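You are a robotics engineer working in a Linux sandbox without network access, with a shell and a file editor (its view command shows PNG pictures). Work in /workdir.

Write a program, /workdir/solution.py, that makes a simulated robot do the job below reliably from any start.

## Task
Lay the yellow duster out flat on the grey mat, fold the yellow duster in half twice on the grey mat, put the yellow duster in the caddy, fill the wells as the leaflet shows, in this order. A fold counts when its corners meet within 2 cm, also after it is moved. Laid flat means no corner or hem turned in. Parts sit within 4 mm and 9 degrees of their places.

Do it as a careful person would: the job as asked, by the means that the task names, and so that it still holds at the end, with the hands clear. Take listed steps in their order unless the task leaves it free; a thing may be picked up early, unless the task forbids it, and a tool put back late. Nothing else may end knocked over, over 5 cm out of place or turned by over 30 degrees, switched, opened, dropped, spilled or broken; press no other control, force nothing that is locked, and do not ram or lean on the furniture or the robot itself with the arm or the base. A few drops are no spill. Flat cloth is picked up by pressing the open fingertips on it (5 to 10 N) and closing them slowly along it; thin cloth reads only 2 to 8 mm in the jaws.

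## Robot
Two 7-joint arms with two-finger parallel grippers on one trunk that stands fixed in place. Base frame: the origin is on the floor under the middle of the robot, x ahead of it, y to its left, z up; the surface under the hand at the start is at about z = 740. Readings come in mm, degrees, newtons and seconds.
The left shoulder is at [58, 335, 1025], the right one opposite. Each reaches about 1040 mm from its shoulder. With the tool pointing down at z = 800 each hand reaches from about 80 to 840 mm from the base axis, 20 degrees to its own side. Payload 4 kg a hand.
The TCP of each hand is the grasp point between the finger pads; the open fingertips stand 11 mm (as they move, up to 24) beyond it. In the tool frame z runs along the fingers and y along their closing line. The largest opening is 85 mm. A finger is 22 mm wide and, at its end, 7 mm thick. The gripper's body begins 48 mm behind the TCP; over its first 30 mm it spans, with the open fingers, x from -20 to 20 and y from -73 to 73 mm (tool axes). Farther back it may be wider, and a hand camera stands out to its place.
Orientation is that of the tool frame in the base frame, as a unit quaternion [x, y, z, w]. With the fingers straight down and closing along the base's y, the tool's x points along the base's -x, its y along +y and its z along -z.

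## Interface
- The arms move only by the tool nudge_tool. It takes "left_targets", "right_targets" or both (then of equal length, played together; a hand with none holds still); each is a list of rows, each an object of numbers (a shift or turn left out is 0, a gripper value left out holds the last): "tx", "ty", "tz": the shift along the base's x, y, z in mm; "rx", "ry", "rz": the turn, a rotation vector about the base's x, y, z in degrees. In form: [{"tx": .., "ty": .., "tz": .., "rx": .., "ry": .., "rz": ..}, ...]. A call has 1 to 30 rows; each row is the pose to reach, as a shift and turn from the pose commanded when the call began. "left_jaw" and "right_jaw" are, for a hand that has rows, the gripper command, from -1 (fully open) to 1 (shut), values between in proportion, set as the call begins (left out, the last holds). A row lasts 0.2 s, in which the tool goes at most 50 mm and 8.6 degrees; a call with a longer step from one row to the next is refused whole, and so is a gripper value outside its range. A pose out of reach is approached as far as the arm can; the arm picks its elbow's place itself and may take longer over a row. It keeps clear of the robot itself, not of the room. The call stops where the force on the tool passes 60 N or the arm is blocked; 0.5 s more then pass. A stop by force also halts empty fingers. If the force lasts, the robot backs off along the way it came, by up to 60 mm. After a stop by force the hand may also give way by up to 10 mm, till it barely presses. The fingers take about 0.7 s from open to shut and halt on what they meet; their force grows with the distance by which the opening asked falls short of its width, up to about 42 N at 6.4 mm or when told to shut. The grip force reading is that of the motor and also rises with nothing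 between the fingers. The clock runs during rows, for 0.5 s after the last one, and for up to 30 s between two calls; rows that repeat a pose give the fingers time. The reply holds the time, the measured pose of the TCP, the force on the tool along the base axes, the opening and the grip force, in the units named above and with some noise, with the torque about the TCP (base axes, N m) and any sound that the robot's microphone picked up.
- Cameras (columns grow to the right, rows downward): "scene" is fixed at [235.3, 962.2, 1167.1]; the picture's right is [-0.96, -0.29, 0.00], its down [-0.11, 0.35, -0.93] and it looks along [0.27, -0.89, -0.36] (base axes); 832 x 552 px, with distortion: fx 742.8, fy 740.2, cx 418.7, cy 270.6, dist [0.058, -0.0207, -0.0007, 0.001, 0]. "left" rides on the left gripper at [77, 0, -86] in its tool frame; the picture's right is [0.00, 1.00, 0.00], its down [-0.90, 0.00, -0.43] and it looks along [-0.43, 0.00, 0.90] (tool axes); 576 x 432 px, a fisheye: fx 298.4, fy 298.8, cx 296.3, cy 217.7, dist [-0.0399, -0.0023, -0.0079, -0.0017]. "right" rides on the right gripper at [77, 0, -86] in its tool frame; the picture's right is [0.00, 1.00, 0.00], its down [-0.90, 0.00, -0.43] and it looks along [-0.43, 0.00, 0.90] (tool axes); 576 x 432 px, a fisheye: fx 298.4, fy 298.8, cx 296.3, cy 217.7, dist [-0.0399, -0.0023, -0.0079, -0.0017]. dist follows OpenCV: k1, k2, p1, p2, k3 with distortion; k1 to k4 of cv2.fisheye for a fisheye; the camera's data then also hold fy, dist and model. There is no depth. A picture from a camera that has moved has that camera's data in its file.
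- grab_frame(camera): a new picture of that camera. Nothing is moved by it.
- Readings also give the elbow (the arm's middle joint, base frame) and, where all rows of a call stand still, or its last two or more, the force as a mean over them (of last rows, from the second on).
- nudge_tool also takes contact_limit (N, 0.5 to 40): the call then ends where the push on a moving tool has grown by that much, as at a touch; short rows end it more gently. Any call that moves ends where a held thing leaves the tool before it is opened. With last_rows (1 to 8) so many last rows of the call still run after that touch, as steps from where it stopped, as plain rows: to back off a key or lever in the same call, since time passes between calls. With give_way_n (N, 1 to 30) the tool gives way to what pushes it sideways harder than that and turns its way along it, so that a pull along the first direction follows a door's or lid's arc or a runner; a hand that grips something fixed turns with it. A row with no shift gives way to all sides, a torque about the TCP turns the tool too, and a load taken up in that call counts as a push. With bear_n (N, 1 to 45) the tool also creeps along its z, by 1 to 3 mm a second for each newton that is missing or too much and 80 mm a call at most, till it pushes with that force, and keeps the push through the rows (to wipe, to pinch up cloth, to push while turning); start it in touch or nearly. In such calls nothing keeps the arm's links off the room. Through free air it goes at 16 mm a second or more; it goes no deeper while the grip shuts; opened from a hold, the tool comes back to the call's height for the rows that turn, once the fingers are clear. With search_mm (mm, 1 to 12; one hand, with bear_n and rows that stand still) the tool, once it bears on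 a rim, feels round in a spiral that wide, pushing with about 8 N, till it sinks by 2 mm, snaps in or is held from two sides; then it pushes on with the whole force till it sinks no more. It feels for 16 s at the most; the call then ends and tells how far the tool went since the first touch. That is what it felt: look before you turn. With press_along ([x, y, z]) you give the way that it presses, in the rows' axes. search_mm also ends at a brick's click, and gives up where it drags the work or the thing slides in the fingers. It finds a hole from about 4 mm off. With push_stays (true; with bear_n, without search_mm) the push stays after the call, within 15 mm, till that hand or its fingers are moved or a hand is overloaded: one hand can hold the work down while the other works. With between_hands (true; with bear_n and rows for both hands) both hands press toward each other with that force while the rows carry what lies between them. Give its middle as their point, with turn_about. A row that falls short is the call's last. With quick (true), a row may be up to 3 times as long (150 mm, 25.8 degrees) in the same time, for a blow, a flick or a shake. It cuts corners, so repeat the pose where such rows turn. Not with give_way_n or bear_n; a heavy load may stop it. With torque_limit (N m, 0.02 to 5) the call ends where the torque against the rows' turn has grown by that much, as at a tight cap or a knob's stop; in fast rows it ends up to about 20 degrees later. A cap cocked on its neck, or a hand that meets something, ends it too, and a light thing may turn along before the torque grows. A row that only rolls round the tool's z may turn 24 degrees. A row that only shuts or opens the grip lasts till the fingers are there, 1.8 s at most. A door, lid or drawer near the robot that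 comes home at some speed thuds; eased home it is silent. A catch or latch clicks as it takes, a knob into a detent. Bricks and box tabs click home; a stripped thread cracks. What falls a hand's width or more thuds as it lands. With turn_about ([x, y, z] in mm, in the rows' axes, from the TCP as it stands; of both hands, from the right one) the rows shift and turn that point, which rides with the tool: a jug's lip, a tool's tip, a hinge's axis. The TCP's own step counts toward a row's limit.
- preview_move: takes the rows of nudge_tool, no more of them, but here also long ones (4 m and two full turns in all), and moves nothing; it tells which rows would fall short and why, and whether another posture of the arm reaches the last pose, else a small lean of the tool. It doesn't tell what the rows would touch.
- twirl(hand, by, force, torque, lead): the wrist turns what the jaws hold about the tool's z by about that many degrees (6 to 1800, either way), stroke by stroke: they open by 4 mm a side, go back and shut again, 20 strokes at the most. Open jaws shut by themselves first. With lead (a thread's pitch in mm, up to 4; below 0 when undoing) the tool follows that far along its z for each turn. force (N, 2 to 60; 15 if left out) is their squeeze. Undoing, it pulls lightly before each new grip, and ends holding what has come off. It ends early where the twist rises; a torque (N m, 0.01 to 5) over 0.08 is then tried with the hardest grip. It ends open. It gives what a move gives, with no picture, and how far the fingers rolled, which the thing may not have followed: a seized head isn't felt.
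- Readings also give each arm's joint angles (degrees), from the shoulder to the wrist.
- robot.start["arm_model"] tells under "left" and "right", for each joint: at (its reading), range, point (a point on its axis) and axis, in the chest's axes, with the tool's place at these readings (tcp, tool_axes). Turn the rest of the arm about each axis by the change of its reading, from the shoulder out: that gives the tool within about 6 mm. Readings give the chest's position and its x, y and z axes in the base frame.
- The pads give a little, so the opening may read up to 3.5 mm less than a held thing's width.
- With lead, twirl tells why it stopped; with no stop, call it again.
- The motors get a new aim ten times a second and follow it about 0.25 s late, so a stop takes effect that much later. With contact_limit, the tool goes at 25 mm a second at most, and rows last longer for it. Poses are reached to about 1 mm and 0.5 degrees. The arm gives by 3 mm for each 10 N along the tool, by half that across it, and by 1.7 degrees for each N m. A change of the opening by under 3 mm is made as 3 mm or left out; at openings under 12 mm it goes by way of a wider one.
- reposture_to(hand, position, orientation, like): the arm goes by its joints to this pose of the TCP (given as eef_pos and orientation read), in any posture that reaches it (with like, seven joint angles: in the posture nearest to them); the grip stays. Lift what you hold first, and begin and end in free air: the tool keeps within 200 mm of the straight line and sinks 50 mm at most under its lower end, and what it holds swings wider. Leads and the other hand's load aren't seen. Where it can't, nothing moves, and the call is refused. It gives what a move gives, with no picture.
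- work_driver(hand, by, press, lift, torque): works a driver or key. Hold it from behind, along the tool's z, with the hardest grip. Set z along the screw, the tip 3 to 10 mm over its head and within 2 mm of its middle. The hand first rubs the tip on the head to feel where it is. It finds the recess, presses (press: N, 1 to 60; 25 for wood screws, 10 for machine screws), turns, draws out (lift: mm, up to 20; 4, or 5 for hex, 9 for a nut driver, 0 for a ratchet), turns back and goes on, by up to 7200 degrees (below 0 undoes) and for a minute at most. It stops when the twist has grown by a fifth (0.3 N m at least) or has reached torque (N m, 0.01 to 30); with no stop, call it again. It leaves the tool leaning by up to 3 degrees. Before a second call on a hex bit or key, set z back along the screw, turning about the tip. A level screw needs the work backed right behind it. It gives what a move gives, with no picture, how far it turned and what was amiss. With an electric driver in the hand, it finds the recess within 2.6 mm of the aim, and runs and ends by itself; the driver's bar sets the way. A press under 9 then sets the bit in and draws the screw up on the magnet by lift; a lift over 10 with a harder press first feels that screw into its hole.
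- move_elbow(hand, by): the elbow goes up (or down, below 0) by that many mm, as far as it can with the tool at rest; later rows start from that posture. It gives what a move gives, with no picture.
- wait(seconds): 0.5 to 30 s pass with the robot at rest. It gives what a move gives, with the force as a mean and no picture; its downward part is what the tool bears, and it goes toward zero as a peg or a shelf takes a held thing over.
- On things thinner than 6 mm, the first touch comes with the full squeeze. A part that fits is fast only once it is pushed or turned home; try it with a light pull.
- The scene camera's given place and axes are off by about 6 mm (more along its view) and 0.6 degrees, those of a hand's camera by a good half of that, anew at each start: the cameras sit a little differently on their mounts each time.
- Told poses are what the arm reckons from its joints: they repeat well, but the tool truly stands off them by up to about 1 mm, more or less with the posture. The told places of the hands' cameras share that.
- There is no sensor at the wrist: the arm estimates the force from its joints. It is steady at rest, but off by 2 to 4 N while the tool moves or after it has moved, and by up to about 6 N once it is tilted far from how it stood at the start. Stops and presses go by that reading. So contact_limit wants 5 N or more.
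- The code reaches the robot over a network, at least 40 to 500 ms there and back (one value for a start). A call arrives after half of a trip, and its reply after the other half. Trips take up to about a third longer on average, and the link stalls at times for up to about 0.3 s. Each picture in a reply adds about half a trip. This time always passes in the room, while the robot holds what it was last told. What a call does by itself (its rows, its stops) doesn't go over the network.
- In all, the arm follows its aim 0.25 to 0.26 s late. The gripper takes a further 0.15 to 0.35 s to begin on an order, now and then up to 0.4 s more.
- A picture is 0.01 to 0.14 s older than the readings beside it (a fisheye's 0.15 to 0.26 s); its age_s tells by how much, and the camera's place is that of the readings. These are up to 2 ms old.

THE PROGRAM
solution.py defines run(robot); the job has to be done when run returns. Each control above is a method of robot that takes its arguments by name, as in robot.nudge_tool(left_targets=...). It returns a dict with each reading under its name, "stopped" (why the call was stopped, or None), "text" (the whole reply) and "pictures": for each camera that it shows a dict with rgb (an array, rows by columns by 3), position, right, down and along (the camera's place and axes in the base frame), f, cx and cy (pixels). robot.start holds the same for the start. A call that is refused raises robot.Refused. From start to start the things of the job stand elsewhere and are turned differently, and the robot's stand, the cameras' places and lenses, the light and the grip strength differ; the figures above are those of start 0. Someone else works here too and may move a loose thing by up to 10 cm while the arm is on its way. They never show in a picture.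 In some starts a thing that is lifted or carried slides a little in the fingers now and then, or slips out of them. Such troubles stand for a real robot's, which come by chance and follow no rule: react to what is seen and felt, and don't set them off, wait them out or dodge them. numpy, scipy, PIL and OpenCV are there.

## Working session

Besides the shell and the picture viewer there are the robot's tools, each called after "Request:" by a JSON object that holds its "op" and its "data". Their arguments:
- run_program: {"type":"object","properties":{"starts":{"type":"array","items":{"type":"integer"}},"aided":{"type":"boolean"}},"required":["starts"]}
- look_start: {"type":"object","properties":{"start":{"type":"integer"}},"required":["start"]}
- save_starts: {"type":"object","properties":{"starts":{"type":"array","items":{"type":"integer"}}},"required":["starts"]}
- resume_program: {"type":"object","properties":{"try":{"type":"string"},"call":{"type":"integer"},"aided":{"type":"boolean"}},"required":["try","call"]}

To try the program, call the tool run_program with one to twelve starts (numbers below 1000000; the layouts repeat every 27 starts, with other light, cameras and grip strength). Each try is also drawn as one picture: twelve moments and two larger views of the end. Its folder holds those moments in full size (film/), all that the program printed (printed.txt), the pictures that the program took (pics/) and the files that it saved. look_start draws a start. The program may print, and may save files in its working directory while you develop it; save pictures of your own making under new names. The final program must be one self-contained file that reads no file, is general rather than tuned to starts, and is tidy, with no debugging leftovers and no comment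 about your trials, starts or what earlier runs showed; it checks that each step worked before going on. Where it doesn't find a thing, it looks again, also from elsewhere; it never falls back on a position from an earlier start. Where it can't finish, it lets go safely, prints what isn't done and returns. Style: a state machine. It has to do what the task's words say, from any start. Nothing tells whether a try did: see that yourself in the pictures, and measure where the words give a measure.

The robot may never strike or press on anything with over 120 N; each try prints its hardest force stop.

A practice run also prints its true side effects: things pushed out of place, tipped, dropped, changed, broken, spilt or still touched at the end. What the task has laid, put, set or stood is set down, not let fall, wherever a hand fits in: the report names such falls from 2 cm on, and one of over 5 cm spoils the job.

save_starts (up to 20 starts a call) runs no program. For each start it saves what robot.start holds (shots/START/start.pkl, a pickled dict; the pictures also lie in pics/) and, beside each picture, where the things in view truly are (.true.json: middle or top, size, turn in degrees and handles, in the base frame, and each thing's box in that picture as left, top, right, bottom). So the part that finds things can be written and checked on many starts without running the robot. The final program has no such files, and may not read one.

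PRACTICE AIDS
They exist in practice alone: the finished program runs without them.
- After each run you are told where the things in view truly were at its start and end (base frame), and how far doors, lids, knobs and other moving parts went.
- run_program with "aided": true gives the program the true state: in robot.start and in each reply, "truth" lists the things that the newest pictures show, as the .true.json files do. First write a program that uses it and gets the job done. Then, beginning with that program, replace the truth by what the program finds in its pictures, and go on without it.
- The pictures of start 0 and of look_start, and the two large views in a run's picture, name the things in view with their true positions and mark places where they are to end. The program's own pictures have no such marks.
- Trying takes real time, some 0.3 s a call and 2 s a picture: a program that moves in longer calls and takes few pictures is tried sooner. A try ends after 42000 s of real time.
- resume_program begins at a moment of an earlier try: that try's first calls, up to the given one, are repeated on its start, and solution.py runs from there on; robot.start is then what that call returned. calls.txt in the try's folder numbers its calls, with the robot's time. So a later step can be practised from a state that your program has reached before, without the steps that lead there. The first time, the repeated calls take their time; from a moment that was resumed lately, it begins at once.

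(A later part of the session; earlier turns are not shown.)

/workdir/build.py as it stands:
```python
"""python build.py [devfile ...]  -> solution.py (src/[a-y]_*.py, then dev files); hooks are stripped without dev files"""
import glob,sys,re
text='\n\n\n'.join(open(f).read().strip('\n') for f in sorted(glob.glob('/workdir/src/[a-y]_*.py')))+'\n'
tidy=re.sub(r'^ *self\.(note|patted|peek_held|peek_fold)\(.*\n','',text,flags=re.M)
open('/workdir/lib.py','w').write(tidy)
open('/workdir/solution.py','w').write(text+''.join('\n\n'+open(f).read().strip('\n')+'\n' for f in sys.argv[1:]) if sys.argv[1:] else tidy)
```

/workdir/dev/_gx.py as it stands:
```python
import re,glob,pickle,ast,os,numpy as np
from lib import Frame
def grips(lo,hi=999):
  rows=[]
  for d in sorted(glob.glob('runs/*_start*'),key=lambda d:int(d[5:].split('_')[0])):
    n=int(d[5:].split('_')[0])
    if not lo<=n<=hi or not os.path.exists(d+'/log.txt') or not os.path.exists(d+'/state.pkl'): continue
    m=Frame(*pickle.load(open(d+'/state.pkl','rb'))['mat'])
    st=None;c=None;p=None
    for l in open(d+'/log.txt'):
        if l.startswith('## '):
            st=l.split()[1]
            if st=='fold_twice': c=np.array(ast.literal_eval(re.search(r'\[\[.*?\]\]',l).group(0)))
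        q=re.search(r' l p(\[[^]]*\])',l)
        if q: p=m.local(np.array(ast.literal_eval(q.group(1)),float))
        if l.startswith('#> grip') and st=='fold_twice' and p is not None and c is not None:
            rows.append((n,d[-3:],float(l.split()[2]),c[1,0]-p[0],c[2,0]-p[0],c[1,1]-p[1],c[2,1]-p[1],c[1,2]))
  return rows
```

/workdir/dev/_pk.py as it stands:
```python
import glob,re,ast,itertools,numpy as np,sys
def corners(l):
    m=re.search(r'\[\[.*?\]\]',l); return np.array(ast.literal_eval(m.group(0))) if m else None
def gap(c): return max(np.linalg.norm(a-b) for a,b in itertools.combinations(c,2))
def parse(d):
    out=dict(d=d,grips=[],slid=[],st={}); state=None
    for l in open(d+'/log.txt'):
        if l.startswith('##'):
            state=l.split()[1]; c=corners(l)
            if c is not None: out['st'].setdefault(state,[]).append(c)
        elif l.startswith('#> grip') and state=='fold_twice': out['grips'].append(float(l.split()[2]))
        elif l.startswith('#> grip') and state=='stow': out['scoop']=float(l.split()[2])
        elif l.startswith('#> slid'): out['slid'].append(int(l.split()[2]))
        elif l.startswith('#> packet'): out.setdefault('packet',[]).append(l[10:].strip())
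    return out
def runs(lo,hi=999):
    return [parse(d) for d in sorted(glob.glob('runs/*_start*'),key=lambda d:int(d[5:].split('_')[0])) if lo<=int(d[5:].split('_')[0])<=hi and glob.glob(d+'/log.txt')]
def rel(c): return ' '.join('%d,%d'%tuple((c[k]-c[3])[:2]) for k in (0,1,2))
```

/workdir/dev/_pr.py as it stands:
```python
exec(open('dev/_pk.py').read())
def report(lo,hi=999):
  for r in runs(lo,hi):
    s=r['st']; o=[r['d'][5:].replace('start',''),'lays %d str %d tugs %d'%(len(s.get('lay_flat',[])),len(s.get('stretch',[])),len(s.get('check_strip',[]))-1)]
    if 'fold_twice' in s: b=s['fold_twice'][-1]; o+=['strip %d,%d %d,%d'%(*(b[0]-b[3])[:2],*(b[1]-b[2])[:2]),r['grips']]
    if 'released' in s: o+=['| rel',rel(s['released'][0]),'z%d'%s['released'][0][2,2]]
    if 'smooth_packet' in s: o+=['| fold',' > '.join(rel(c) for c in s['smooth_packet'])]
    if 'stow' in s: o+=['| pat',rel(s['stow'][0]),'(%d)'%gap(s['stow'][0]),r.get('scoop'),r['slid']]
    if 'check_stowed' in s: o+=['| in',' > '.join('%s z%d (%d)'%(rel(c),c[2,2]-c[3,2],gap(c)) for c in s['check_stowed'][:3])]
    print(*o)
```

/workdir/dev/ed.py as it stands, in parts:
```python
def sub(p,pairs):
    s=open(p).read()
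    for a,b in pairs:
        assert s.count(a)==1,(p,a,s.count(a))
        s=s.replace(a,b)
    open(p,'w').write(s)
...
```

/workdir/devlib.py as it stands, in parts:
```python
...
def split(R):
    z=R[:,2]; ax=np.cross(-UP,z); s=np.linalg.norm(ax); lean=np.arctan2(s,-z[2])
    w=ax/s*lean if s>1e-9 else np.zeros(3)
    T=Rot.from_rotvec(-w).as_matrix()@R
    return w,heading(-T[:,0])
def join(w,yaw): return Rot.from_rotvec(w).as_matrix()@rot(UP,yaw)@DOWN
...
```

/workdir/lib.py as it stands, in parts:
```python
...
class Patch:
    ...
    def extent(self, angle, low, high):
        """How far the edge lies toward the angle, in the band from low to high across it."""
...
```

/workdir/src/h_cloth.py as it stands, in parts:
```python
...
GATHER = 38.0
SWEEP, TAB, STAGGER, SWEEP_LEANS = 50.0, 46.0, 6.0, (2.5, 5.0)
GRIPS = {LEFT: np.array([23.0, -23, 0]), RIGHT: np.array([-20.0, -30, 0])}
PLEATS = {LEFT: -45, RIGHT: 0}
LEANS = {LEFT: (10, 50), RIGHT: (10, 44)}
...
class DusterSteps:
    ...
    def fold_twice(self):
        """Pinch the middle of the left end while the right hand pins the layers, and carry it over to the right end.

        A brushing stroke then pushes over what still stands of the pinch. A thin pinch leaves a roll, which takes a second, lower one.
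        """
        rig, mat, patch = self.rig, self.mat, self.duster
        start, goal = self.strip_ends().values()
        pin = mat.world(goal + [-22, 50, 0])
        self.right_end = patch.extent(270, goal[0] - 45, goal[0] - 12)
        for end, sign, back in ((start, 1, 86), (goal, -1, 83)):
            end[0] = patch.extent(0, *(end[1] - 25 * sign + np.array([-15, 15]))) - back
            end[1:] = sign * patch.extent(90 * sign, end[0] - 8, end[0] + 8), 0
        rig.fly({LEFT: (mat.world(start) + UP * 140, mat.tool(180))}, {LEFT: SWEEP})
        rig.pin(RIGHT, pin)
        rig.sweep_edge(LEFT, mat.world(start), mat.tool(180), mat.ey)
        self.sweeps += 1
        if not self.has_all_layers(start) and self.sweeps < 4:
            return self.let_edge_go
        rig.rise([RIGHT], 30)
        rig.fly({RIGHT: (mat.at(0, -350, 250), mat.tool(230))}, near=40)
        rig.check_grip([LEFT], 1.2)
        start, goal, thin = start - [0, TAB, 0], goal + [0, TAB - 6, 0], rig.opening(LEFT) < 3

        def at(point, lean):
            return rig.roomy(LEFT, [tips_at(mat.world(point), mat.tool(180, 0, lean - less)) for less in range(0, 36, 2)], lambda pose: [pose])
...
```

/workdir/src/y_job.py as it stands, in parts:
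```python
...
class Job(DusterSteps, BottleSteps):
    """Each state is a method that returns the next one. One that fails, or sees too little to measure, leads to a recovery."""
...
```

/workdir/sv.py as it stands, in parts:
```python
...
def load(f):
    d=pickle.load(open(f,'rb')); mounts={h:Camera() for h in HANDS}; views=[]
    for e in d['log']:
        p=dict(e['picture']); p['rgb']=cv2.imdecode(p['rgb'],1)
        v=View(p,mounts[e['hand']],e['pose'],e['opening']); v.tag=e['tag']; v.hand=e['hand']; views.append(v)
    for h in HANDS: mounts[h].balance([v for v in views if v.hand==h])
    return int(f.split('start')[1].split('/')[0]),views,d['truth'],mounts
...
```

```bash
cd /workdir; python - <<'E'
exec(open('dev/ed.py').read())
sub('src/h_cloth.py',[
('''        for end, sign, back in ((start, 1, 86), (goal, -1, 83)):
            end[0] = patch.extent(0, *(end[1] - 25 * sign + np.array([-15, 15]))) - back
''','''        for end, sign, back in ((start, 1, 86), (goal, -1, 83)):
            end[0] = patch.extent(0, *(end[1] - 25 * sign + np.array([-15, 15]))) - back - SWEEP_SHIFTS[self.sweeps % len(SWEEP_SHIFTS)]
'''),
('and self.sweeps < 4:','and self.sweeps < len(SWEEP_SHIFTS):'),
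('SWEEP, TAB, STAGGER, SWEEP_LEANS = 50.0, 46.0, 6.0, (2.5, 5.0)\n','SWEEP, TAB, STAGGER, SWEEP_LEANS = 50.0, 46.0, 6.0, (2.5, 5.0)\nSWEEP_SHIFTS = (0, 3, -3, 0)\n'),
])
E
cat > dev/x10.py <<'E'
_hal=Job.has_all_layers
Job.has_all_layers=lambda self,edge: _hal(self,edge) and self.sweeps>2
SWEEP_SHIFTS=(0,6,3,-3,0)
E
python build.py dev/log.py dev/x9.py dev/x10.py
```

```text
(no output)
```

Request:
{"op": "run_program", "data": {"starts": [806,807,808,809,810,811,812,813,814,815,816,817], "aided": true}}

```text
start 806: the program ran to its end; ended at 855 s after 420 calls; force stops 0; side effects: none; picture: runs/138_start806/film.png
truly, at the start (base frame, mm): yellow duster middle [632.0, -336.0, 740.0], its own corners [[802.0, -477.0, 741.0], [772.0, -176.0, 742.0], [470.0, -201.0, 741.0], [502.0, -496.0, 728.0]], 100% lying open; grey mat top [445.0, 0.0, 744.0], turned -89.0 degrees; caddy top [368.0, 320.0, 746.0], turned -94.0 degrees; caddy middle [416.0, 316.0, 755.0], turned -94.0 degrees; silver paint bottle middle [545.0, 493.0, 783.0], turned 55.0 degrees; gold paint bottle middle [581.0, 569.0, 783.0], turned 25.0 degrees; black paint bottle middle [492.0, 583.0, 783.0], turned 63.0 degrees; white glue bottle middle [336.0, 591.0, 792.0], turned -34.0 degrees; red paint dauber middle [499.0, 515.0, 776.0], turned -180.0 degrees; blue paint dauber middle [430.0, 621.0, 751.0], turned 176.0 degrees; green paint dauber middle [398.0, 551.0, 776.0], turned 179.0 degrees; orange paint dauber middle [272.0, 530.0, 770.0], turned -174.0 degrees; grey mat middle [445.0, 0.0, 742.0], turned -89.0 degrees; bottle board middle [439.0, 525.0, 743.0], turned -95.0 degrees; caddy leaflet middle [766.0, 309.0, 873.0], turned -94.0 degrees
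truly, at the end (base frame, mm): yellow duster middle [366.0, 314.0, 752.0], its own corners [[424.0, 234.0, 747.0], [409.0, 224.0, 766.0], [444.0, 244.0, 749.0], [429.0, 257.0, 747.0]], 29% lying open; grey mat top [446.0, -1.0, 744.0], turned -89.0 degrees; caddy top [368.0, 320.0, 746.0], turned -94.0 degrees; caddy middle [416.0, 316.0, 755.0], turned -94.0 degrees; silver paint bottle middle [545.0, 493.0, 783.0], turned 55.0 degrees; gold paint bottle middle [581.0, 569.0, 783.0], turned 25.0 degrees; black paint bottle middle [492.0, 583.0, 783.0], turned 63.0 degrees; white glue bottle middle [336.0, 591.0, 792.0], turned -34.0 degrees; red paint dauber middle [499.0, 515.0, 776.0], turned -180.0 degrees; blue paint dauber middle [430.0, 621.0, 751.0], turned 176.0 degrees; green paint dauber middle [398.0, 551.0, 776.0], turned 179.0 degrees; orange paint dauber middle [272.0, 530.0, 770.0], turned -174.0 degrees; bottle board middle [439.0, 525.0, 743.0], turned -95.0 degrees; caddy leaflet middle [766.0, 309.0, 873.0], turned -94.0 degrees; grey mat middle [446.0, -1.0, 742.0], turned -89.0 degrees

start 807: the program ran to its end; ended at 987 s after 454 calls; force stops 0; side effects: none; picture: runs/138_start807/film.png
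truly, at the start (base frame, mm): yellow duster middle [580.0, -332.0, 741.0], its own corners [[796.0, -380.0, 741.0], [632.0, -127.0, 746.0], [374.0, -287.0, 741.0], [537.0, -499.0, 769.0]], 100% lying open; grey mat top [502.0, 2.0, 744.0], turned -89.0 degrees; caddy top [447.0, 313.0, 746.0], turned -92.0 degrees; caddy middle [496.0, 312.0, 755.0], turned -92.0 degrees; silver paint bottle middle [402.0, 533.0, 783.0], turned 97.0 degrees; gold paint bottle middle [596.0, 593.0, 783.0], turned -41.0 degrees; black paint bottle middle [432.0, 487.0, 783.0], turned 25.0 degrees; white glue bottle middle [382.0, 659.0, 757.0], turned -165.0 degrees; red paint dauber middle [590.0, 451.0, 770.0], turned 144.0 degrees; blue paint dauber middle [456.0, 627.0, 751.0], turned 12.0 degrees; green paint dauber middle [504.0, 441.0, 751.0], turned -144.0 degrees; orange paint dauber middle [477.0, 514.0, 776.0], turned 53.0 degrees; bottle board middle [510.0, 541.0, 743.0], turned -78.0 degrees; grey mat middle [502.0, 2.0, 742.0], turned -89.0 degrees; caddy leaflet middle [816.0, 351.0, 873.0], turned -88.0 degrees
truly, at the end (base frame, mm): yellow duster middle [445.0, 320.0, 750.0], its own corners [[512.0, 241.0, 747.0], [515.0, 247.0, 748.0], [525.0, 254.0, 754.0], [512.0, 255.0, 747.0]], 28% lying open; grey mat top [504.0, 1.0, 744.0], turned -88.0 degrees; caddy top [447.0, 313.0, 746.0], turned -92.0 degrees; caddy middle [496.0, 312.0, 755.0], turned -92.0 degrees; silver paint bottle middle [402.0, 533.0, 783.0], turned 97.0 degrees; gold paint bottle middle [596.0, 593.0, 783.0], turned -41.0 degrees; black paint bottle middle [432.0, 487.0, 783.0], turned 25.0 degrees; white glue bottle middle [382.0, 659.0, 757.0], turned -165.0 degrees; red paint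 dauber middle [590.0, 451.0, 770.0], turned 144.0 degrees; blue paint dauber middle [456.0, 627.0, 751.0], turned 12.0 degrees; green paint dauber middle [504.0, 441.0, 751.0], turned -144.0 degrees; orange paint dauber middle [477.0, 514.0, 776.0], turned 53.0 degrees; bottle board middle [510.0, 541.0, 743.0], turned -78.0 degrees; caddy leaflet middle [816.0, 351.0, 873.0], turned -88.0 degrees; grey mat middle [504.0, 1.0, 742.0], turned -88.0 degrees

start 808: the program ran to its end; ended at 665 s after 351 calls; force stops 0; side effects: none; picture: runs/138_start808/film.png
truly, at the start (base frame, mm): yellow duster middle [707.0, -308.0, 741.0], its own corners [[927.0, -333.0, 741.0], [737.0, -97.0, 743.0], [498.0, -284.0, 741.0], [687.0, -499.0, 765.0]], 100% lying open; grey mat top [545.0, -1.0, 744.0], turned -91.0 degrees; caddy top [473.0, 314.0, 746.0], turned -92.0 degrees; caddy middle [522.0, 312.0, 755.0], turned -92.0 degrees; silver paint bottle middle [568.0, 494.0, 783.0], turned -87.0 degrees; gold paint bottle middle [720.0, 540.0, 755.0], turned 92.0 degrees; black paint bottle middle [570.0, 546.0, 783.0], turned -2.0 degrees; white glue bottle middle [646.0, 474.0, 792.0], turned -123.0 degrees; red paint dauber middle [464.0, 620.0, 751.0], turned -176.0 degrees; blue paint dauber middle [372.0, 488.0, 770.0], turned 78.0 degrees; green paint dauber middle [480.0, 433.0, 768.0], turned 178.0 degrees; orange paint dauber middle [645.0, 626.0, 751.0], turned -176.0 degrees; bottle board middle [531.0, 524.0, 743.0], turned -87.0 degrees; grey mat middle [545.0, -1.0, 742.0], turned -91.0 degrees; caddy leaflet middle [850.0, 279.0, 873.0], turned -89.0 degrees
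truly, at the end (base frame, mm): yellow duster middle [471.0, 318.0, 751.0], its own corners [[538.0, 239.0, 748.0], [535.0, 245.0, 749.0], [541.0, 247.0, 754.0], [534.0, 244.0, 747.0]], 26% lying open; grey mat top [546.0, -1.0, 744.0], turned -91.0 degrees; caddy top [473.0, 314.0, 746.0], turned -92.0 degrees; caddy middle [522.0, 312.0, 755.0], turned -92.0 degrees; silver paint bottle middle [568.0, 494.0, 783.0], turned -87.0 degrees; gold paint bottle middle [720.0, 540.0, 755.0], turned 92.0 degrees; black paint bottle middle [570.0, 546.0, 783.0], turned -2.0 degrees; white glue bottle middle [646.0, 474.0, 792.0], turned -123.0 degrees; red paint dauber middle [464.0, 620.0, 751.0], turned -176.0 degrees; blue paint dauber middle [372.0, 488.0, 770.0], turned 78.0 degrees; green paint dauber middle [475.0, 433.0, 768.0], turned 172.0 degrees; orange paint dauber middle [645.0, 626.0, 751.0], turned -176.0 degrees; bottle board middle [531.0, 524.0, 743.0], turned -87.0 degrees; caddy leaflet middle [850.0, 279.0, 873.0], turned -89.0 degrees; grey mat middle [546.0, -1.0, 742.0], turned -91.0 degrees

start 809: the program ran to its end; ended at 915 s after 508 calls; force stops 0; side effects: none; picture: runs/138_start809/film.png
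truly, at the start (base frame, mm): yellow duster middle [759.0, -430.0, 741.0], its own corners [[909.0, -593.0, 740.0], [921.0, -291.0, 742.0], [618.0, -273.0, 745.0], [606.0, -575.0, 741.0]], 100% lying open; grey mat top [544.0, -118.0, 744.0], turned -92.0 degrees; caddy top [467.0, 214.0, 746.0], turned -93.0 degrees; caddy middle [516.0, 212.0, 755.0], turned -93.0 degrees; silver paint bottle middle [574.0, 425.0, 783.0], turned 177.0 degrees; gold paint bottle middle [643.0, 483.0, 783.0], turned 122.0 degrees; black paint bottle middle [526.0, 419.0, 783.0], turned 74.0 degrees; white glue bottle middle [647.0, 400.0, 792.0], turned -121.0 degrees; red paint dauber middle [443.0, 482.0, 776.0], turned -163.0 degrees; blue paint dauber middle [548.0, 344.0, 751.0], turned -176.0 degrees; green paint dauber middle [390.0, 426.0, 776.0], turned -105.0 degrees; orange paint dauber middle [547.0, 488.0, 776.0], turned 114.0 degrees; grey mat middle [544.0, -118.0, 742.0], turned -92.0 degrees; bottle board middle [515.0, 438.0, 743.0], turned -88.0 degrees
truly, at the end (base frame, mm): yellow duster middle [470.0, 223.0, 752.0], its own corners [[525.0, 134.0, 747.0], [507.0, 167.0, 748.0], [555.0, 147.0, 749.0], [531.0, 163.0, 747.0]], 27% lying open; grey mat top [547.0, -116.0, 744.0], turned -90.0 degrees; caddy top [467.0, 214.0, 746.0], turned -93.0 degrees; caddy middle [516.0, 212.0, 755.0], turned -93.0 degrees; silver paint bottle middle [574.0, 425.0, 783.0], turned 177.0 degrees; gold paint bottle middle [643.0, 483.0, 783.0], turned 122.0 degrees; black paint bottle middle [526.0, 419.0, 783.0], turned 74.0 degrees; white glue bottle middle [647.0, 400.0, 792.0], turned -121.0 degrees; red paint dauber middle [443.0, 483.0, 776.0], turned -163.0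 degrees; blue paint dauber middle [548.0, 344.0, 751.0], turned -176.0 degrees; green paint dauber middle [390.0, 426.0, 776.0], turned -105.0 degrees; orange paint dauber middle [547.0, 488.0, 776.0], turned 114.0 degrees; bottle board middle [515.0, 438.0, 743.0], turned -88.0 degrees; caddy leaflet middle [869.0, 203.0, 873.0], turned -91.0 degrees; grey mat middle [547.0, -116.0, 742.0], turned -90.0 degrees

start 810: the program ran to its end; ended at 810 s after 463 calls; force stops 0; side effects: none; picture: runs/138_start810/film.png
truly, at the start (base frame, mm): yellow duster middle [739.0, -464.0, 741.0], its own corners [[927.0, -582.0, 741.0], [858.0, -287.0, 742.0], [561.0, -350.0, 744.0], [630.0, -644.0, 738.0]], 100% lying open; grey mat top [545.0, -170.0, 744.0], turned -91.0 degrees; caddy top [466.0, 158.0, 746.0], turned -89.0 degrees; caddy middle [515.0, 158.0, 755.0], turned -89.0 degrees; silver paint bottle middle [384.0, 324.0, 783.0], turned 54.0 degrees; gold paint bottle middle [563.0, 388.0, 783.0], turned -92.0 degrees; black paint bottle middle [565.0, 322.0, 783.0], turned 179.0 degrees; white glue bottle middle [426.0, 380.0, 792.0], turned -155.0 degrees; red paint dauber middle [505.0, 299.0, 776.0], turned -138.0 degrees; blue paint dauber middle [513.0, 457.0, 751.0], turned 176.0 degrees; green paint dauber middle [411.0, 445.0, 770.0], turned -172.0 degrees; orange paint dauber middle [483.0, 378.0, 776.0], turned -108.0 degrees; grey mat middle [545.0, -170.0, 742.0], turned -91.0 degrees; bottle board middle [523.0, 361.0, 743.0], turned -93.0 degrees
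truly, at the end (base frame, mm): yellow duster middle [462.0, 149.0, 751.0], its own corners [[532.0, 81.0, 747.0], [515.0, 63.0, 764.0], [543.0, 77.0, 752.0], [532.0, 102.0, 747.0]], 28% lying open; grey mat top [546.0, -170.0, 744.0], turned -91.0 degrees; caddy top [466.0, 158.0, 746.0], turned -89.0 degrees; caddy middle [515.0, 158.0, 755.0], turned -89.0 degrees; silver paint bottle middle [384.0, 324.0, 783.0], turned 54.0 degrees; gold paint bottle middle [563.0, 388.0, 783.0], turned -92.0 degrees; black paint bottle middle [565.0, 322.0, 783.0], turned 179.0 degrees; white glue bottle middle [426.0, 380.0, 792.0], turned -155.0 degrees; red paint dauber middle [505.0, 299.0, 776.0], turned -138.0 degrees; blue paint dauber middle [513.0, 457.0, 751.0], turned 176.0 degrees; green paint dauber middle [411.0, 445.0, 770.0], turned -172.0 degrees; orange paint dauber middle [483.0, 378.0, 776.0], turned -108.0 degrees; bottle board middle [523.0, 361.0, 743.0], turned -93.0 degrees; grey mat middle [546.0, -170.0, 742.0], turned -91.0 degrees; caddy leaflet middle [871.0, 126.0, 873.0], turned -99.0 degrees

start 811: the program ran to its end; ended at 888 s after 413 calls; force stops 0; side effects: none; picture: runs/138_start811/film.png
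truly, at the start (base frame, mm): yellow duster middle [610.0, -315.0, 741.0], its own corners [[811.0, -407.0, 741.0], [704.0, -124.0, 742.0], [419.0, -227.0, 741.0], [527.0, -496.0, 724.0]], 100% lying open; grey mat top [445.0, -8.0, 744.0], turned -94.0 degrees; caddy top [381.0, 320.0, 746.0], turned -90.0 degrees; caddy middle [430.0, 320.0, 755.0], turned -90.0 degrees; silver paint bottle middle [367.0, 637.0, 755.0], turned 178.0 degrees; gold paint bottle middle [548.0, 549.0, 783.0], turned -95.0 degrees; black paint bottle middle [460.0, 585.0, 783.0], turned 9.0 degrees; white glue bottle middle [543.0, 485.0, 792.0], turned -95.0 degrees; red paint dauber middle [366.0, 445.0, 766.0], turned -9.0 degrees; blue paint dauber middle [396.0, 503.0, 776.0], turned 39.0 degrees; green paint dauber middle [268.0, 599.0, 751.0], turned 86.0 degrees; orange paint dauber middle [386.0, 561.0, 776.0], turned -119.0 degrees; bottle board middle [441.0, 526.0, 743.0], turned -95.0 degrees; grey mat middle [445.0, -8.0, 742.0], turned -94.0 degrees; caddy leaflet middle [762.0, 304.0, 873.0], turned -89.0 degrees
truly, at the end (base frame, mm): yellow duster middle [380.0, 321.0, 750.0], its own corners [[444.0, 240.0, 747.0], [454.0, 243.0, 747.0], [461.0, 258.0, 754.0], [444.0, 260.0, 747.0]], 29% lying open; grey mat top [445.0, -9.0, 744.0], turned -93.0 degrees; caddy top [381.0, 320.0, 746.0], turned -90.0 degrees; caddy middle [430.0, 320.0, 755.0], turned -90.0 degrees; silver paint bottle middle [367.0, 637.0, 755.0], turned 178.0 degrees; gold paint bottle middle [548.0, 549.0, 783.0], turned -95.0 degrees; black paint bottle middle [460.0, 585.0, 783.0], turned 9.0 degrees; white glue bottle middle [543.0, 485.0, 792.0], turned -95.0 degrees; red paint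 dauber middle [366.0, 445.0, 766.0], turned -9.0 degrees; blue paint dauber middle [396.0, 503.0, 776.0], turned 39.0 degrees; green paint dauber middle [268.0, 599.0, 751.0], turned 86.0 degrees; orange paint dauber middle [386.0, 561.0, 776.0], turned -119.0 degrees; bottle board middle [441.0, 526.0, 743.0], turned -95.0 degrees; caddy leaflet middle [762.0, 304.0, 873.0], turned -89.0 degrees; grey mat middle [445.0, -9.0, 742.0], turned -93.0 degrees

start 812: the program ran to its end; ended at 755 s after 393 calls; force stops 0; side effects: none; picture: runs/138_start812/film.png
truly, at the start (base frame, mm): yellow duster middle [649.0, -411.0, 741.0], its own corners [[855.0, -490.0, 741.0], [731.0, -215.0, 745.0], [453.0, -335.0, 741.0], [577.0, -594.0, 723.0]], 100% lying open; grey mat top [545.0, -109.0, 744.0], turned -89.0 degrees; caddy top [459.0, 209.0, 746.0], turned -90.0 degrees; caddy middle [508.0, 209.0, 755.0], turned -90.0 degrees; silver paint bottle middle [592.0, 531.0, 755.0], turned -2.0 degrees; gold paint bottle middle [659.0, 533.0, 755.0], turned -1.0 degrees; black paint bottle middle [522.0, 456.0, 783.0], turned 90.0 degrees; white glue bottle middle [667.0, 365.0, 792.0], turned -117.0 degrees; red paint dauber middle [717.0, 472.0, 751.0], turned -79.0 degrees; blue paint dauber middle [469.0, 439.0, 776.0], turned 22.0 degrees; green paint dauber middle [434.0, 388.0, 776.0], turned -89.0 degrees; orange paint dauber middle [363.0, 394.0, 751.0], turned -85.0 degrees; grey mat middle [545.0, -109.0, 742.0], turned -89.0 degrees; bottle board middle [538.0, 422.0, 743.0], turned -89.0 degrees; caddy leaflet middle [854.0, 225.0, 873.0], turned -89.0 degrees
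truly, at the end (base frame, mm): yellow duster middle [456.0, 209.0, 753.0], its own corners [[525.0, 131.0, 747.0], [479.0, 112.0, 747.0], [519.0, 136.0, 751.0], [525.0, 141.0, 747.0]], 27% lying open; grey mat top [547.0, -110.0, 744.0], turned -88.0 degrees; caddy top [459.0, 209.0, 746.0], turned -90.0 degrees; caddy middle [508.0, 209.0, 755.0], turned -90.0 degrees; silver paint bottle middle [592.0, 531.0, 755.0], turned -2.0 degrees; gold paint bottle middle [659.0, 533.0, 755.0], turned -1.0 degrees; black paint bottle middle [522.0, 456.0, 783.0], turned 90.0 degrees; white glue bottle middle [667.0, 365.0, 792.0], turned -117.0 degrees; red paint dauber middle [717.0, 472.0, 751.0], turned -79.0 degrees; blue paint dauber middle [469.0, 439.0, 776.0], turned 22.0 degrees; green paint dauber middle [434.0, 388.0, 776.0], turned -89.0 degrees; orange paint dauber middle [363.0, 394.0, 751.0], turned -85.0 degrees; bottle board middle [538.0, 422.0, 743.0], turned -89.0 degrees; caddy leaflet middle [854.0, 225.0, 873.0], turned -89.0 degrees; grey mat middle [547.0, -110.0, 742.0], turned -88.0 degrees

start 813: the program ran to its end; ended at 826 s after 404 calls; force stops 0; side effects: none; picture: runs/138_start813/film.png
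truly, at the start (base frame, mm): yellow duster middle [668.0, -355.0, 741.0], its own corners [[882.0, -410.0, 741.0], [727.0, -151.0, 742.0], [464.0, -300.0, 741.0], [616.0, -549.0, 727.0]], 100% lying open; grey mat top [488.0, -52.0, 744.0], turned -92.0 degrees; caddy top [438.0, 261.0, 746.0], turned -87.0 degrees; caddy middle [487.0, 264.0, 755.0], turned -87.0 degrees; silver paint bottle middle [381.0, 506.0, 783.0], turned -108.0 degrees; gold paint bottle middle [594.0, 572.0, 755.0], turned 179.0 degrees; black paint bottle middle [663.0, 438.0, 755.0], turned 93.0 degrees; white glue bottle middle [572.0, 455.0, 792.0], turned -84.0 degrees; red paint dauber middle [291.0, 506.0, 751.0], turned -89.0 degrees; blue paint dauber middle [506.0, 497.0, 776.0], turned -174.0 degrees; green paint dauber middle [305.0, 419.0, 751.0], turned 90.0 degrees; orange paint dauber middle [529.0, 586.0, 751.0], turned 178.0 degrees; grey mat middle [488.0, -52.0, 742.0], turned -92.0 degrees; bottle board middle [480.0, 470.0, 743.0], turned -90.0 degrees
truly, at the end (base frame, mm): yellow duster middle [439.0, 265.0, 750.0], its own corners [[513.0, 187.0, 747.0], [517.0, 199.0, 749.0], [523.0, 213.0, 754.0], [509.0, 198.0, 747.0]], 28% lying open; grey mat top [489.0, -54.0, 744.0], turned -92.0 degrees; caddy top [438.0, 261.0, 746.0], turned -87.0 degrees; caddy middle [487.0, 264.0, 755.0], turned -87.0 degrees; silver paint bottle middle [381.0, 506.0, 783.0], turned -108.0 degrees; gold paint bottle middle [594.0, 572.0, 755.0], turned 179.0 degrees; black paint bottle middle [663.0, 438.0, 755.0], turned 93.0 degrees; white glue bottle middle [572.0, 455.0, 792.0], turned -84.0 degrees; red paint dauber middle [291.0, 506.0, 751.0], turned -89.0 degrees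; blue paint dauber middle [506.0, 497.0, 776.0], turned -174.0 degrees; green paint dauber middle [305.0, 419.0, 751.0], turned 90.0 degrees; orange paint dauber middle [529.0, 586.0, 751.0], turned 178.0 degrees; bottle board middle [480.0, 470.0, 743.0], turned -90.0 degrees; caddy leaflet middle [822.0, 271.0, 873.0], turned -100.0 degrees; grey mat middle [489.0, -54.0, 742.0], turned -92.0 degrees

start 814: the program ran to its end; ended at 613 s after 346 calls; force stops 0; side effects: none; picture: runs/138_start814/film.png
truly, at the start (base frame, mm): yellow duster middle [841.0, -373.0, 740.0], its own corners [[994.0, -534.0, 741.0], [1001.0, -232.0, 742.0], [698.0, -219.0, 741.0], [690.0, -521.0, 741.0]], 100% lying open; grey mat top [635.0, -36.0, 744.0], turned -90.0 degrees; caddy top [581.0, 270.0, 746.0], turned -90.0 degrees; caddy middle [630.0, 270.0, 755.0], turned -90.0 degrees; silver paint bottle middle [824.0, 424.0, 755.0], turned 91.0 degrees; gold paint bottle middle [724.0, 511.0, 783.0], turned 76.0 degrees; black paint bottle middle [653.0, 533.0, 783.0], turned -126.0 degrees; white glue bottle middle [486.0, 496.0, 792.0], turned 146.0 degrees; red paint dauber middle [534.0, 386.0, 770.0], turned 103.0 degrees; blue paint dauber middle [526.0, 446.0, 776.0], turned 13.0 degrees; green paint dauber middle [452.0, 444.0, 751.0], turned -96.0 degrees; orange paint dauber middle [694.0, 386.0, 770.0], turned 22.0 degrees; grey mat middle [635.0, -36.0, 742.0], turned -90.0 degrees; bottle board middle [630.0, 470.0, 743.0], turned -90.0 degrees
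truly, at the end (base frame, mm): yellow duster middle [576.0, 277.0, 751.0], its own corners [[643.0, 198.0, 748.0], [642.0, 203.0, 749.0], [642.0, 204.0, 755.0], [641.0, 202.0, 747.0]], 25% lying open; grey mat top [636.0, -36.0, 744.0], turned -90.0 degrees; caddy top [581.0, 270.0, 746.0], turned -90.0 degrees; caddy middle [630.0, 270.0, 755.0], turned -90.0 degrees; silver paint bottle middle [824.0, 424.0, 755.0], turned 91.0 degrees; gold paint bottle middle [724.0, 511.0, 783.0], turned 76.0 degrees; black paint bottle middle [653.0, 533.0, 783.0], turned -126.0 degrees; white glue bottle middle [486.0, 496.0, 792.0], turned 146.0 degrees; red paint dauber middle [534.0, 386.0, 770.0], turned 103.0 degrees; blue paint dauber middle [526.0, 446.0, 776.0], turned 13.0 degrees; green paint dauber middle [452.0, 444.0, 751.0], turned -96.0 degrees; orange paint dauber middle [694.0, 386.0, 770.0], turned 22.0 degrees; bottle board middle [630.0, 470.0, 743.0], turned -90.0 degrees; caddy leaflet middle [950.0, 232.0, 873.0], turned -93.0 degrees; grey mat middle [636.0, -36.0, 742.0], turned -90.0 degrees

start 815: the program ran to its end; ended at 816 s after 430 calls; force stops 0; side effects: none; picture: runs/138_start815/film.png
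truly, at the start (base frame, mm): yellow duster middle [663.0, -317.0, 741.0], its own corners [[849.0, -437.0, 741.0], [784.0, -141.0, 742.0], [487.0, -201.0, 741.0], [551.0, -496.0, 737.0]], 100% lying open; grey mat top [533.0, -8.0, 744.0], turned -90.0 degrees; caddy top [499.0, 314.0, 746.0], turned -87.0 degrees; caddy middle [547.0, 316.0, 755.0], turned -87.0 degrees; silver paint bottle middle [498.0, 631.0, 755.0], turned -2.0 degrees; gold paint bottle middle [613.0, 535.0, 783.0], turned -123.0 degrees; black paint bottle middle [568.0, 466.0, 783.0], turned 18.0 degrees; white glue bottle middle [656.0, 466.0, 792.0], turned 77.0 degrees; red paint dauber middle [564.0, 521.0, 776.0], turned 51.0 degrees; blue paint dauber middle [422.0, 580.0, 776.0], turned 170.0 degrees; green paint dauber middle [491.0, 473.0, 776.0], turned 153.0 degrees; orange paint dauber middle [350.0, 482.0, 751.0], turned -84.0 degrees; bottle board middle [530.0, 520.0, 743.0], turned -90.0 degrees; grey mat middle [533.0, -8.0, 742.0], turned -90.0 degrees; caddy leaflet middle [830.0, 340.0, 873.0], turned -90.0 degrees
truly, at the end (base frame, mm): yellow duster middle [495.0, 314.0, 750.0], its own corners [[566.0, 235.0, 747.0], [575.0, 246.0, 748.0], [568.0, 249.0, 756.0], [564.0, 254.0, 747.0]], 27% lying open; grey mat top [534.0, -9.0, 744.0], turned -89.0 degrees; caddy top [499.0, 314.0, 746.0], turned -87.0 degrees; caddy middle [547.0, 316.0, 755.0], turned -87.0 degrees; silver paint bottle middle [498.0, 631.0, 755.0], turned -2.0 degrees; gold paint bottle middle [613.0, 535.0, 783.0], turned -123.0 degrees; black paint bottle middle [568.0, 466.0, 783.0], turned 18.0 degrees; white glue bottle middle [656.0, 466.0, 792.0], turned 77.0 degrees; red paint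 dauber middle [564.0, 521.0, 776.0], turned 51.0 degrees; blue paint dauber middle [422.0, 580.0, 776.0], turned 170.0 degrees; green paint dauber middle [491.0, 473.0, 776.0], turned 153.0 degrees; orange paint dauber middle [350.0, 482.0, 751.0], turned -84.0 degrees; caddy leaflet middle [830.0, 340.0, 873.0], turned -90.0 degrees; bottle board middle [530.0, 520.0, 743.0], turned -90.0 degrees; grey mat middle [534.0, -9.0, 742.0], turned -89.0 degrees

start 816: the program ran to its end; ended at 868 s after 459 calls; force stops 0; side effects: none; picture: runs/138_start816/film.png
truly, at the start (base frame, mm): yellow duster middle [724.0, -471.0, 740.0], its own corners [[910.0, -591.0, 741.0], [846.0, -295.0, 742.0], [548.0, -355.0, 741.0], [613.0, -649.0, 736.0]], 100% lying open; grey mat top [541.0, -152.0, 744.0], turned -86.0 degrees; caddy top [467.0, 170.0, 746.0], turned -92.0 degrees; caddy middle [516.0, 169.0, 755.0], turned -92.0 degrees; silver paint bottle middle [371.0, 411.0, 755.0], turned -93.0 degrees; gold paint bottle middle [651.0, 418.0, 783.0], turned -175.0 degrees; black paint bottle middle [549.0, 432.0, 783.0], turned -51.0 degrees; white glue bottle middle [650.0, 322.0, 792.0], turned 84.0 degrees; red paint dauber middle [376.0, 324.0, 751.0], turned -91.0 degrees; blue paint dauber middle [602.0, 330.0, 776.0], turned 96.0 degrees; green paint dauber middle [472.0, 345.0, 776.0], turned 34.0 degrees; orange paint dauber middle [459.0, 411.0, 776.0], turned 13.0 degrees; bottle board middle [560.0, 376.0, 743.0], turned -93.0 degrees; grey mat middle [541.0, -152.0, 742.0], turned -86.0 degrees; caddy leaflet middle [874.0, 186.0, 873.0], turned -94.0 degrees
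truly, at the end (base frame, mm): yellow duster middle [463.0, 173.0, 751.0], its own corners [[528.0, 104.0, 747.0], [528.0, 81.0, 747.0], [527.0, 80.0, 747.0], [530.0, 125.0, 747.0]], 29% lying open; grey mat top [542.0, -153.0, 744.0], turned -86.0 degrees; caddy top [467.0, 170.0, 746.0], turned -92.0 degrees; caddy middle [516.0, 169.0, 755.0], turned -92.0 degrees; silver paint bottle middle [371.0, 411.0, 755.0], turned -93.0 degrees; gold paint bottle middle [651.0, 418.0, 783.0], turned -175.0 degrees; black paint bottle middle [549.0, 432.0, 783.0], turned -51.0 degrees; white glue bottle middle [650.0, 322.0, 792.0], turned 84.0 degrees; red paint dauber middle [376.0, 324.0, 751.0], turned -91.0 degrees; blue paint dauber middle [602.0, 330.0, 776.0], turned 96.0 degrees; green paint dauber middle [472.0, 345.0, 776.0], turned 34.0 degrees; orange paint dauber middle [459.0, 411.0, 776.0], turned 13.0 degrees; bottle board middle [560.0, 376.0, 743.0], turned -93.0 degrees; grey mat middle [542.0, -153.0, 742.0], turned -86.0 degrees; caddy leaflet middle [874.0, 186.0, 873.0], turned -94.0 degrees

start 817: the program ran to its end; ended at 753 s after 436 calls; force stops 0; side effects: none; picture: runs/138_start817/film.png
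truly, at the start (base frame, mm): yellow duster middle [687.0, -351.0, 741.0], its own corners [[878.0, -463.0, 741.0], [801.0, -171.0, 742.0], [506.0, -242.0, 741.0], [583.0, -535.0, 740.0]], 100% lying open; grey mat top [482.0, -50.0, 744.0], turned -92.0 degrees; caddy top [437.0, 276.0, 746.0], turned -91.0 degrees; caddy middle [486.0, 275.0, 755.0], turned -91.0 degrees; silver paint bottle middle [515.0, 438.0, 783.0], turned -90.0 degrees; gold paint bottle middle [584.0, 473.0, 783.0], turned -135.0 degrees; black paint bottle middle [482.0, 582.0, 755.0], turned -178.0 degrees; white glue bottle middle [464.0, 429.0, 792.0], turned 159.0 degrees; red paint dauber middle [337.0, 417.0, 776.0], turned -123.0 degrees; blue paint dauber middle [340.0, 508.0, 776.0], turned 118.0 degrees; green paint dauber middle [662.0, 419.0, 751.0], turned 90.0 degrees; orange paint dauber middle [402.0, 527.0, 776.0], turned 140.0 degrees; bottle board middle [480.0, 470.0, 743.0], turned -90.0 degrees; caddy leaflet middle [795.0, 300.0, 873.0], turned -88.0 degrees; grey mat middle [482.0, -50.0, 742.0], turned -92.0 degrees
truly, at the end (base frame, mm): yellow duster middle [437.0, 282.0, 750.0], its own corners [[498.0, 197.0, 747.0], [510.0, 206.0, 747.0], [507.0, 212.0, 754.0], [500.0, 213.0, 747.0]], 28% lying open; grey mat top [486.0, -51.0, 744.0], turned -91.0 degrees; caddy top [437.0, 276.0, 746.0], turned -91.0 degrees; caddy middle [486.0, 275.0, 755.0], turned -91.0 degrees; silver paint bottle middle [515.0, 438.0, 783.0], turned -90.0 degrees; gold paint bottle middle [584.0, 473.0, 783.0], turned -135.0 degrees; black paint bottle middle [482.0, 582.0, 755.0], turned -178.0 degrees; white glue bottle middle [464.0, 429.0, 792.0], turned 159.0 degrees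; red paint dauber middle [337.0, 417.0, 776.0], turned -123.0 degrees; blue paint dauber middle [340.0, 508.0, 776.0], turned 118.0 degrees; green paint dauber middle [662.0, 419.0, 751.0], turned 90.0 degrees; orange paint dauber middle [402.0, 527.0, 776.0], turned 140.0 degrees; bottle board middle [480.0, 470.0, 743.0], turned -90.0 degrees; caddy leaflet middle [795.0, 300.0, 873.0], turned -88.0 degrees; grey mat middle [486.0, -51.0, 742.0], turned -91.0 degrees
```

```bash
cd /workdir; python - <<'E'
exec(open('dev/_gx.py').read())
import itertools
for k,g in itertools.groupby(grips(138),key=lambda r:r[1]): print(k,' | '.join('%4.1f x%d,%d y%d,%d'%(r[2],*r[3:7]) for r in g))
E
python -c "exec(open('dev/_pr.py').read()); report(138)" | sed 's/| in .*> /| end /' | cut -c1-230
```

```text
817  3.7 x86,85 y36,42 |  8.1 x91,87 y36,43 |  2.3 x89,85 y42,48 |  2.3 x80,77 y43,50 |  2.3 x74,67 y38,47
815  4.0 x87,86 y37,43 |  2.3 x91,87 y38,44 |  2.3 x88,84 y48,54 |  2.3 x76,66 y49,59 |  2.3 x79,69 y52,67
813  3.2 x86,86 y35,40 |  2.3 x89,86 y42,48 |  2.3 x87,81 y43,50 |  2.3 x78,73 y45,51 |  2.3 x83,79 y49,56
816  4.1 x85,87 y39,44 | 10.9 x92,91 y49,55 |  2.4 x86,79 y56,63 |  2.4 x77,71 y63,71 |  2.4 x80,52 y60,69
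809  3.1 x85,87 y39,44 |  2.9 x55,80 y39,43 |  2.9 x38,84 y39,58 |  2.9 x37,77 y37,61 |  3.1 x35,78 y25,62
807  3.8 x85,84 y38,42 |  2.6 x90,85 y41,47 |  2.6 x86,83 y54,58 |  2.6 x79,72 y56,62 |  2.6 x80,68 y52,63
811  3.1 x85,85 y35,41 |  2.3 x91,84 y37,45 |  2.9 x86,83 y56,62 |  2.3 x79,70 y58,65 |  2.3 x79,65 y53,63
810  3.9 x86,86 y40,43 |  2.9 x89,87 y42,45 |  2.3 x89,85 y54,58 |  2.3 x78,72 y53,60 |  2.3 x79,71 y57,66
806  3.6 x86,86 y37,41 |  2.9 x84,86 y42,46 |  2.3 x85,82 y56,62 |  2.3 x76,69 y45,55 |  2.3 x78,72 y51,61
814  4.0 x88,87 y37,41 |  2.8 x83,81 y42,47 |  4.0 x85,80 y47,55
812  3.1 x84,85 y34,40 |  2.3 x89,86 y47,52 |  2.3 x83,79 y51,57 |  8.8 x63,69 y48,57
808  3.3 x85,86 y38,43 |  2.2 x87,87 y35,54 |  3.0 x82,84 y40,49
138_817 lays 1 str 2 tugs 12 strip -1,-13 7,-9 [3.7, 8.1, 2.3, 2.3, 2.3] | rel -1,-16 12,-6 6,9 z20 | fold -1,-16 12,-6 6,9 | pat -2,-18 11,-8 9,3 (25) 2.1 [23, 22] | end -2,-16 10,-6 7,0 z7 (19)
138_815 lays 1 str 2 tugs 12 strip -3,-20 10,-15 [4.0, 2.3, 2.3, 2.3, 2.3] | rel -1,-20 13,-15 4,-6 z15 | fold -1,-20 13,-15 4,-6 | pat -1,-21 13,-18 4,-14 (22) 1.7 [23, 21] | end 2,-19 11,-8 4,-5 z9 (19)
138_813 lays 1 str 2 tugs 11 strip 0,-10 4,-7 [3.2, 2.3, 2.3, 2.3, 2.3] | rel 1,-14 3,2 4,8 z12 | fold 1,-14 3,2 4,8 | pat 0,-15 3,1 5,4 (21) 6.8 [16, 22] | end 4,-11 8,1 13,15 z7 (28)
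138_816 lays 1 str 2 tugs 14 strip -3,-21 28,-9 [4.1, 10.9, 2.4, 2.4, 2.4] | rel -4,-21 -40,53 -49,69 z31 | fold -4,-21 -42,51 -49,68 | pat -5,-25 -31,39 -43,68 (102) 2.0 [42, 34] | end -4,-21 -5,-44 -6,-45 z0 (45)
138_809 lays 1 str 2 tugs 17 strip -2,-25 -43,-37 [3.1, 2.9, 2.9, 2.9, 3.1] | rel -4,-27 -39,10 1,-14 z4 | fold -4,-27 -38,10 5,-14 | pat -4,-27 -37,7 5,-19 (49) 2.9 [31, 27] | end -5,-30 -24,3 24,-16 z2 (51)
138_807 lays 1 str 2 tugs 13 strip -3,-13 12,-11 [3.8, 2.6, 2.6, 2.6, 2.6] | rel -4,-14 5,-8 10,12 z11 | fold -4,-14 5,-8 17,9 | pat -4,-16 5,-15 16,0 (26) 1.9 [23, 21] | end 0,-14 3,-8 13,-2 z7 (19)
138_811 lays 1 str 2 tugs 11 strip 0,-16 14,-10 [3.1, 2.3, 2.9, 2.3, 2.3] | rel -3,-20 12,-15 18,3 z10 | fold -3,-20 12,-15 18,3 | pat -3,-20 12,-16 19,2 (31) 1.6 [25, 24] | end 1,-20 11,-16 17,-1 z7 (25)
138_810 lays 1 str 2 tugs 13 strip -2,-13 8,-9 [3.9, 2.9, 2.3, 2.3, 2.3] | rel -3,-16 -23,-13 -6,0 z18 | fold -3,-15 -22,-24 -10,-15 > -3,-16 -22,-27 -10,-17 > -3,-16 -23,-27 -8,-15 | pat -3,-16 -23,-27 -8,-15 (38) 2.1 [42, 38] | 
138_806 lays 1 str 2 tugs 12 strip -1,-11 6,-10 [3.6, 2.9, 2.3, 2.3, 2.3] | rel -2,-12 -10,29 18,16 z16 | fold -2,-12 -23,14 14,8 | pat -2,-12 -10,-29 17,-4 (38) 2.1 [32, 41] | end -6,-23 -21,-33 14,-14 z2 (43)
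138_814 lays 1 str 2 tugs 8 strip -1,-7 5,-8 [4.0, 2.8, 4.0] | rel 0,-8 0,-3 0,4 z14 | fold 0,-8 0,-3 0,4 | pat 0,-8 0,-4 0,-3 (10) 2.8 [1, 2] | end 2,-4 1,1 1,2 z8 (9)
138_812 lays 1 str 2 tugs 11 strip -2,-10 -6,-9 [3.1, 2.3, 2.3, 8.8] | rel -1,-10 -51,-30 -12,2 z10 | fold -1,-10 -51,-30 -12,2 | pat -1,-10 -52,-31 -10,-3 (60) 1.7 [13, 12] | end -1,-10 -47,-28 -7,-5 z4 (54)
138_808 lays 1 str 2 tugs 9 strip -2,-10 -2,-9 [3.3, 2.2, 3.0] | rel -1,-10 -4,-2 4,10 z13 | fold -1,-10 -4,-2 4,10 | pat 0,-12 -3,-6 4,2 (17) 1.9 [2, 0] | end 4,-5 1,1 7,3 z7 (10)
```

```bash
cd /workdir; python - <<'E'
import glob,pickle,re,cv2,numpy as np
ims=[];top=[]
for s in (817,815,807,811):
    d='runs/138_start%d/'%s; L=open(d+'log.txt').read().split('\n')
    i=next(k for k,l in enumerate(L) if l.startswith('## let_edge_go'))
    looks=[]
    for l in L[i:]:
        if l.startswith('#> strip'): break
        m=re.match(r'(\d+) look (\w)',l)
        if m: looks.append((int(m.group(1)),m.group(2)))
    ld=lambda n,h: cv2.imdecode(pickle.load(open(d+'view%03d%s.pkl'%(n,h),'rb'))['picture']['rgb'],1)[...,::-1]
    ims.append(cv2.resize(ld(*looks[-2])[130:300,130:460],None,fx=1.2,fy=1.2,interpolation=cv2.INTER_CUBIC))
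    top.append(cv2.resize(ld(*looks[-3])[60:290,190:410],(396,414),interpolation=cv2.INTER_CUBIC))
cv2.imwrite('v/a.png',np.vstack([np.hstack(ims),np.hstack(top)]))
E
```

```text
(no output)
```

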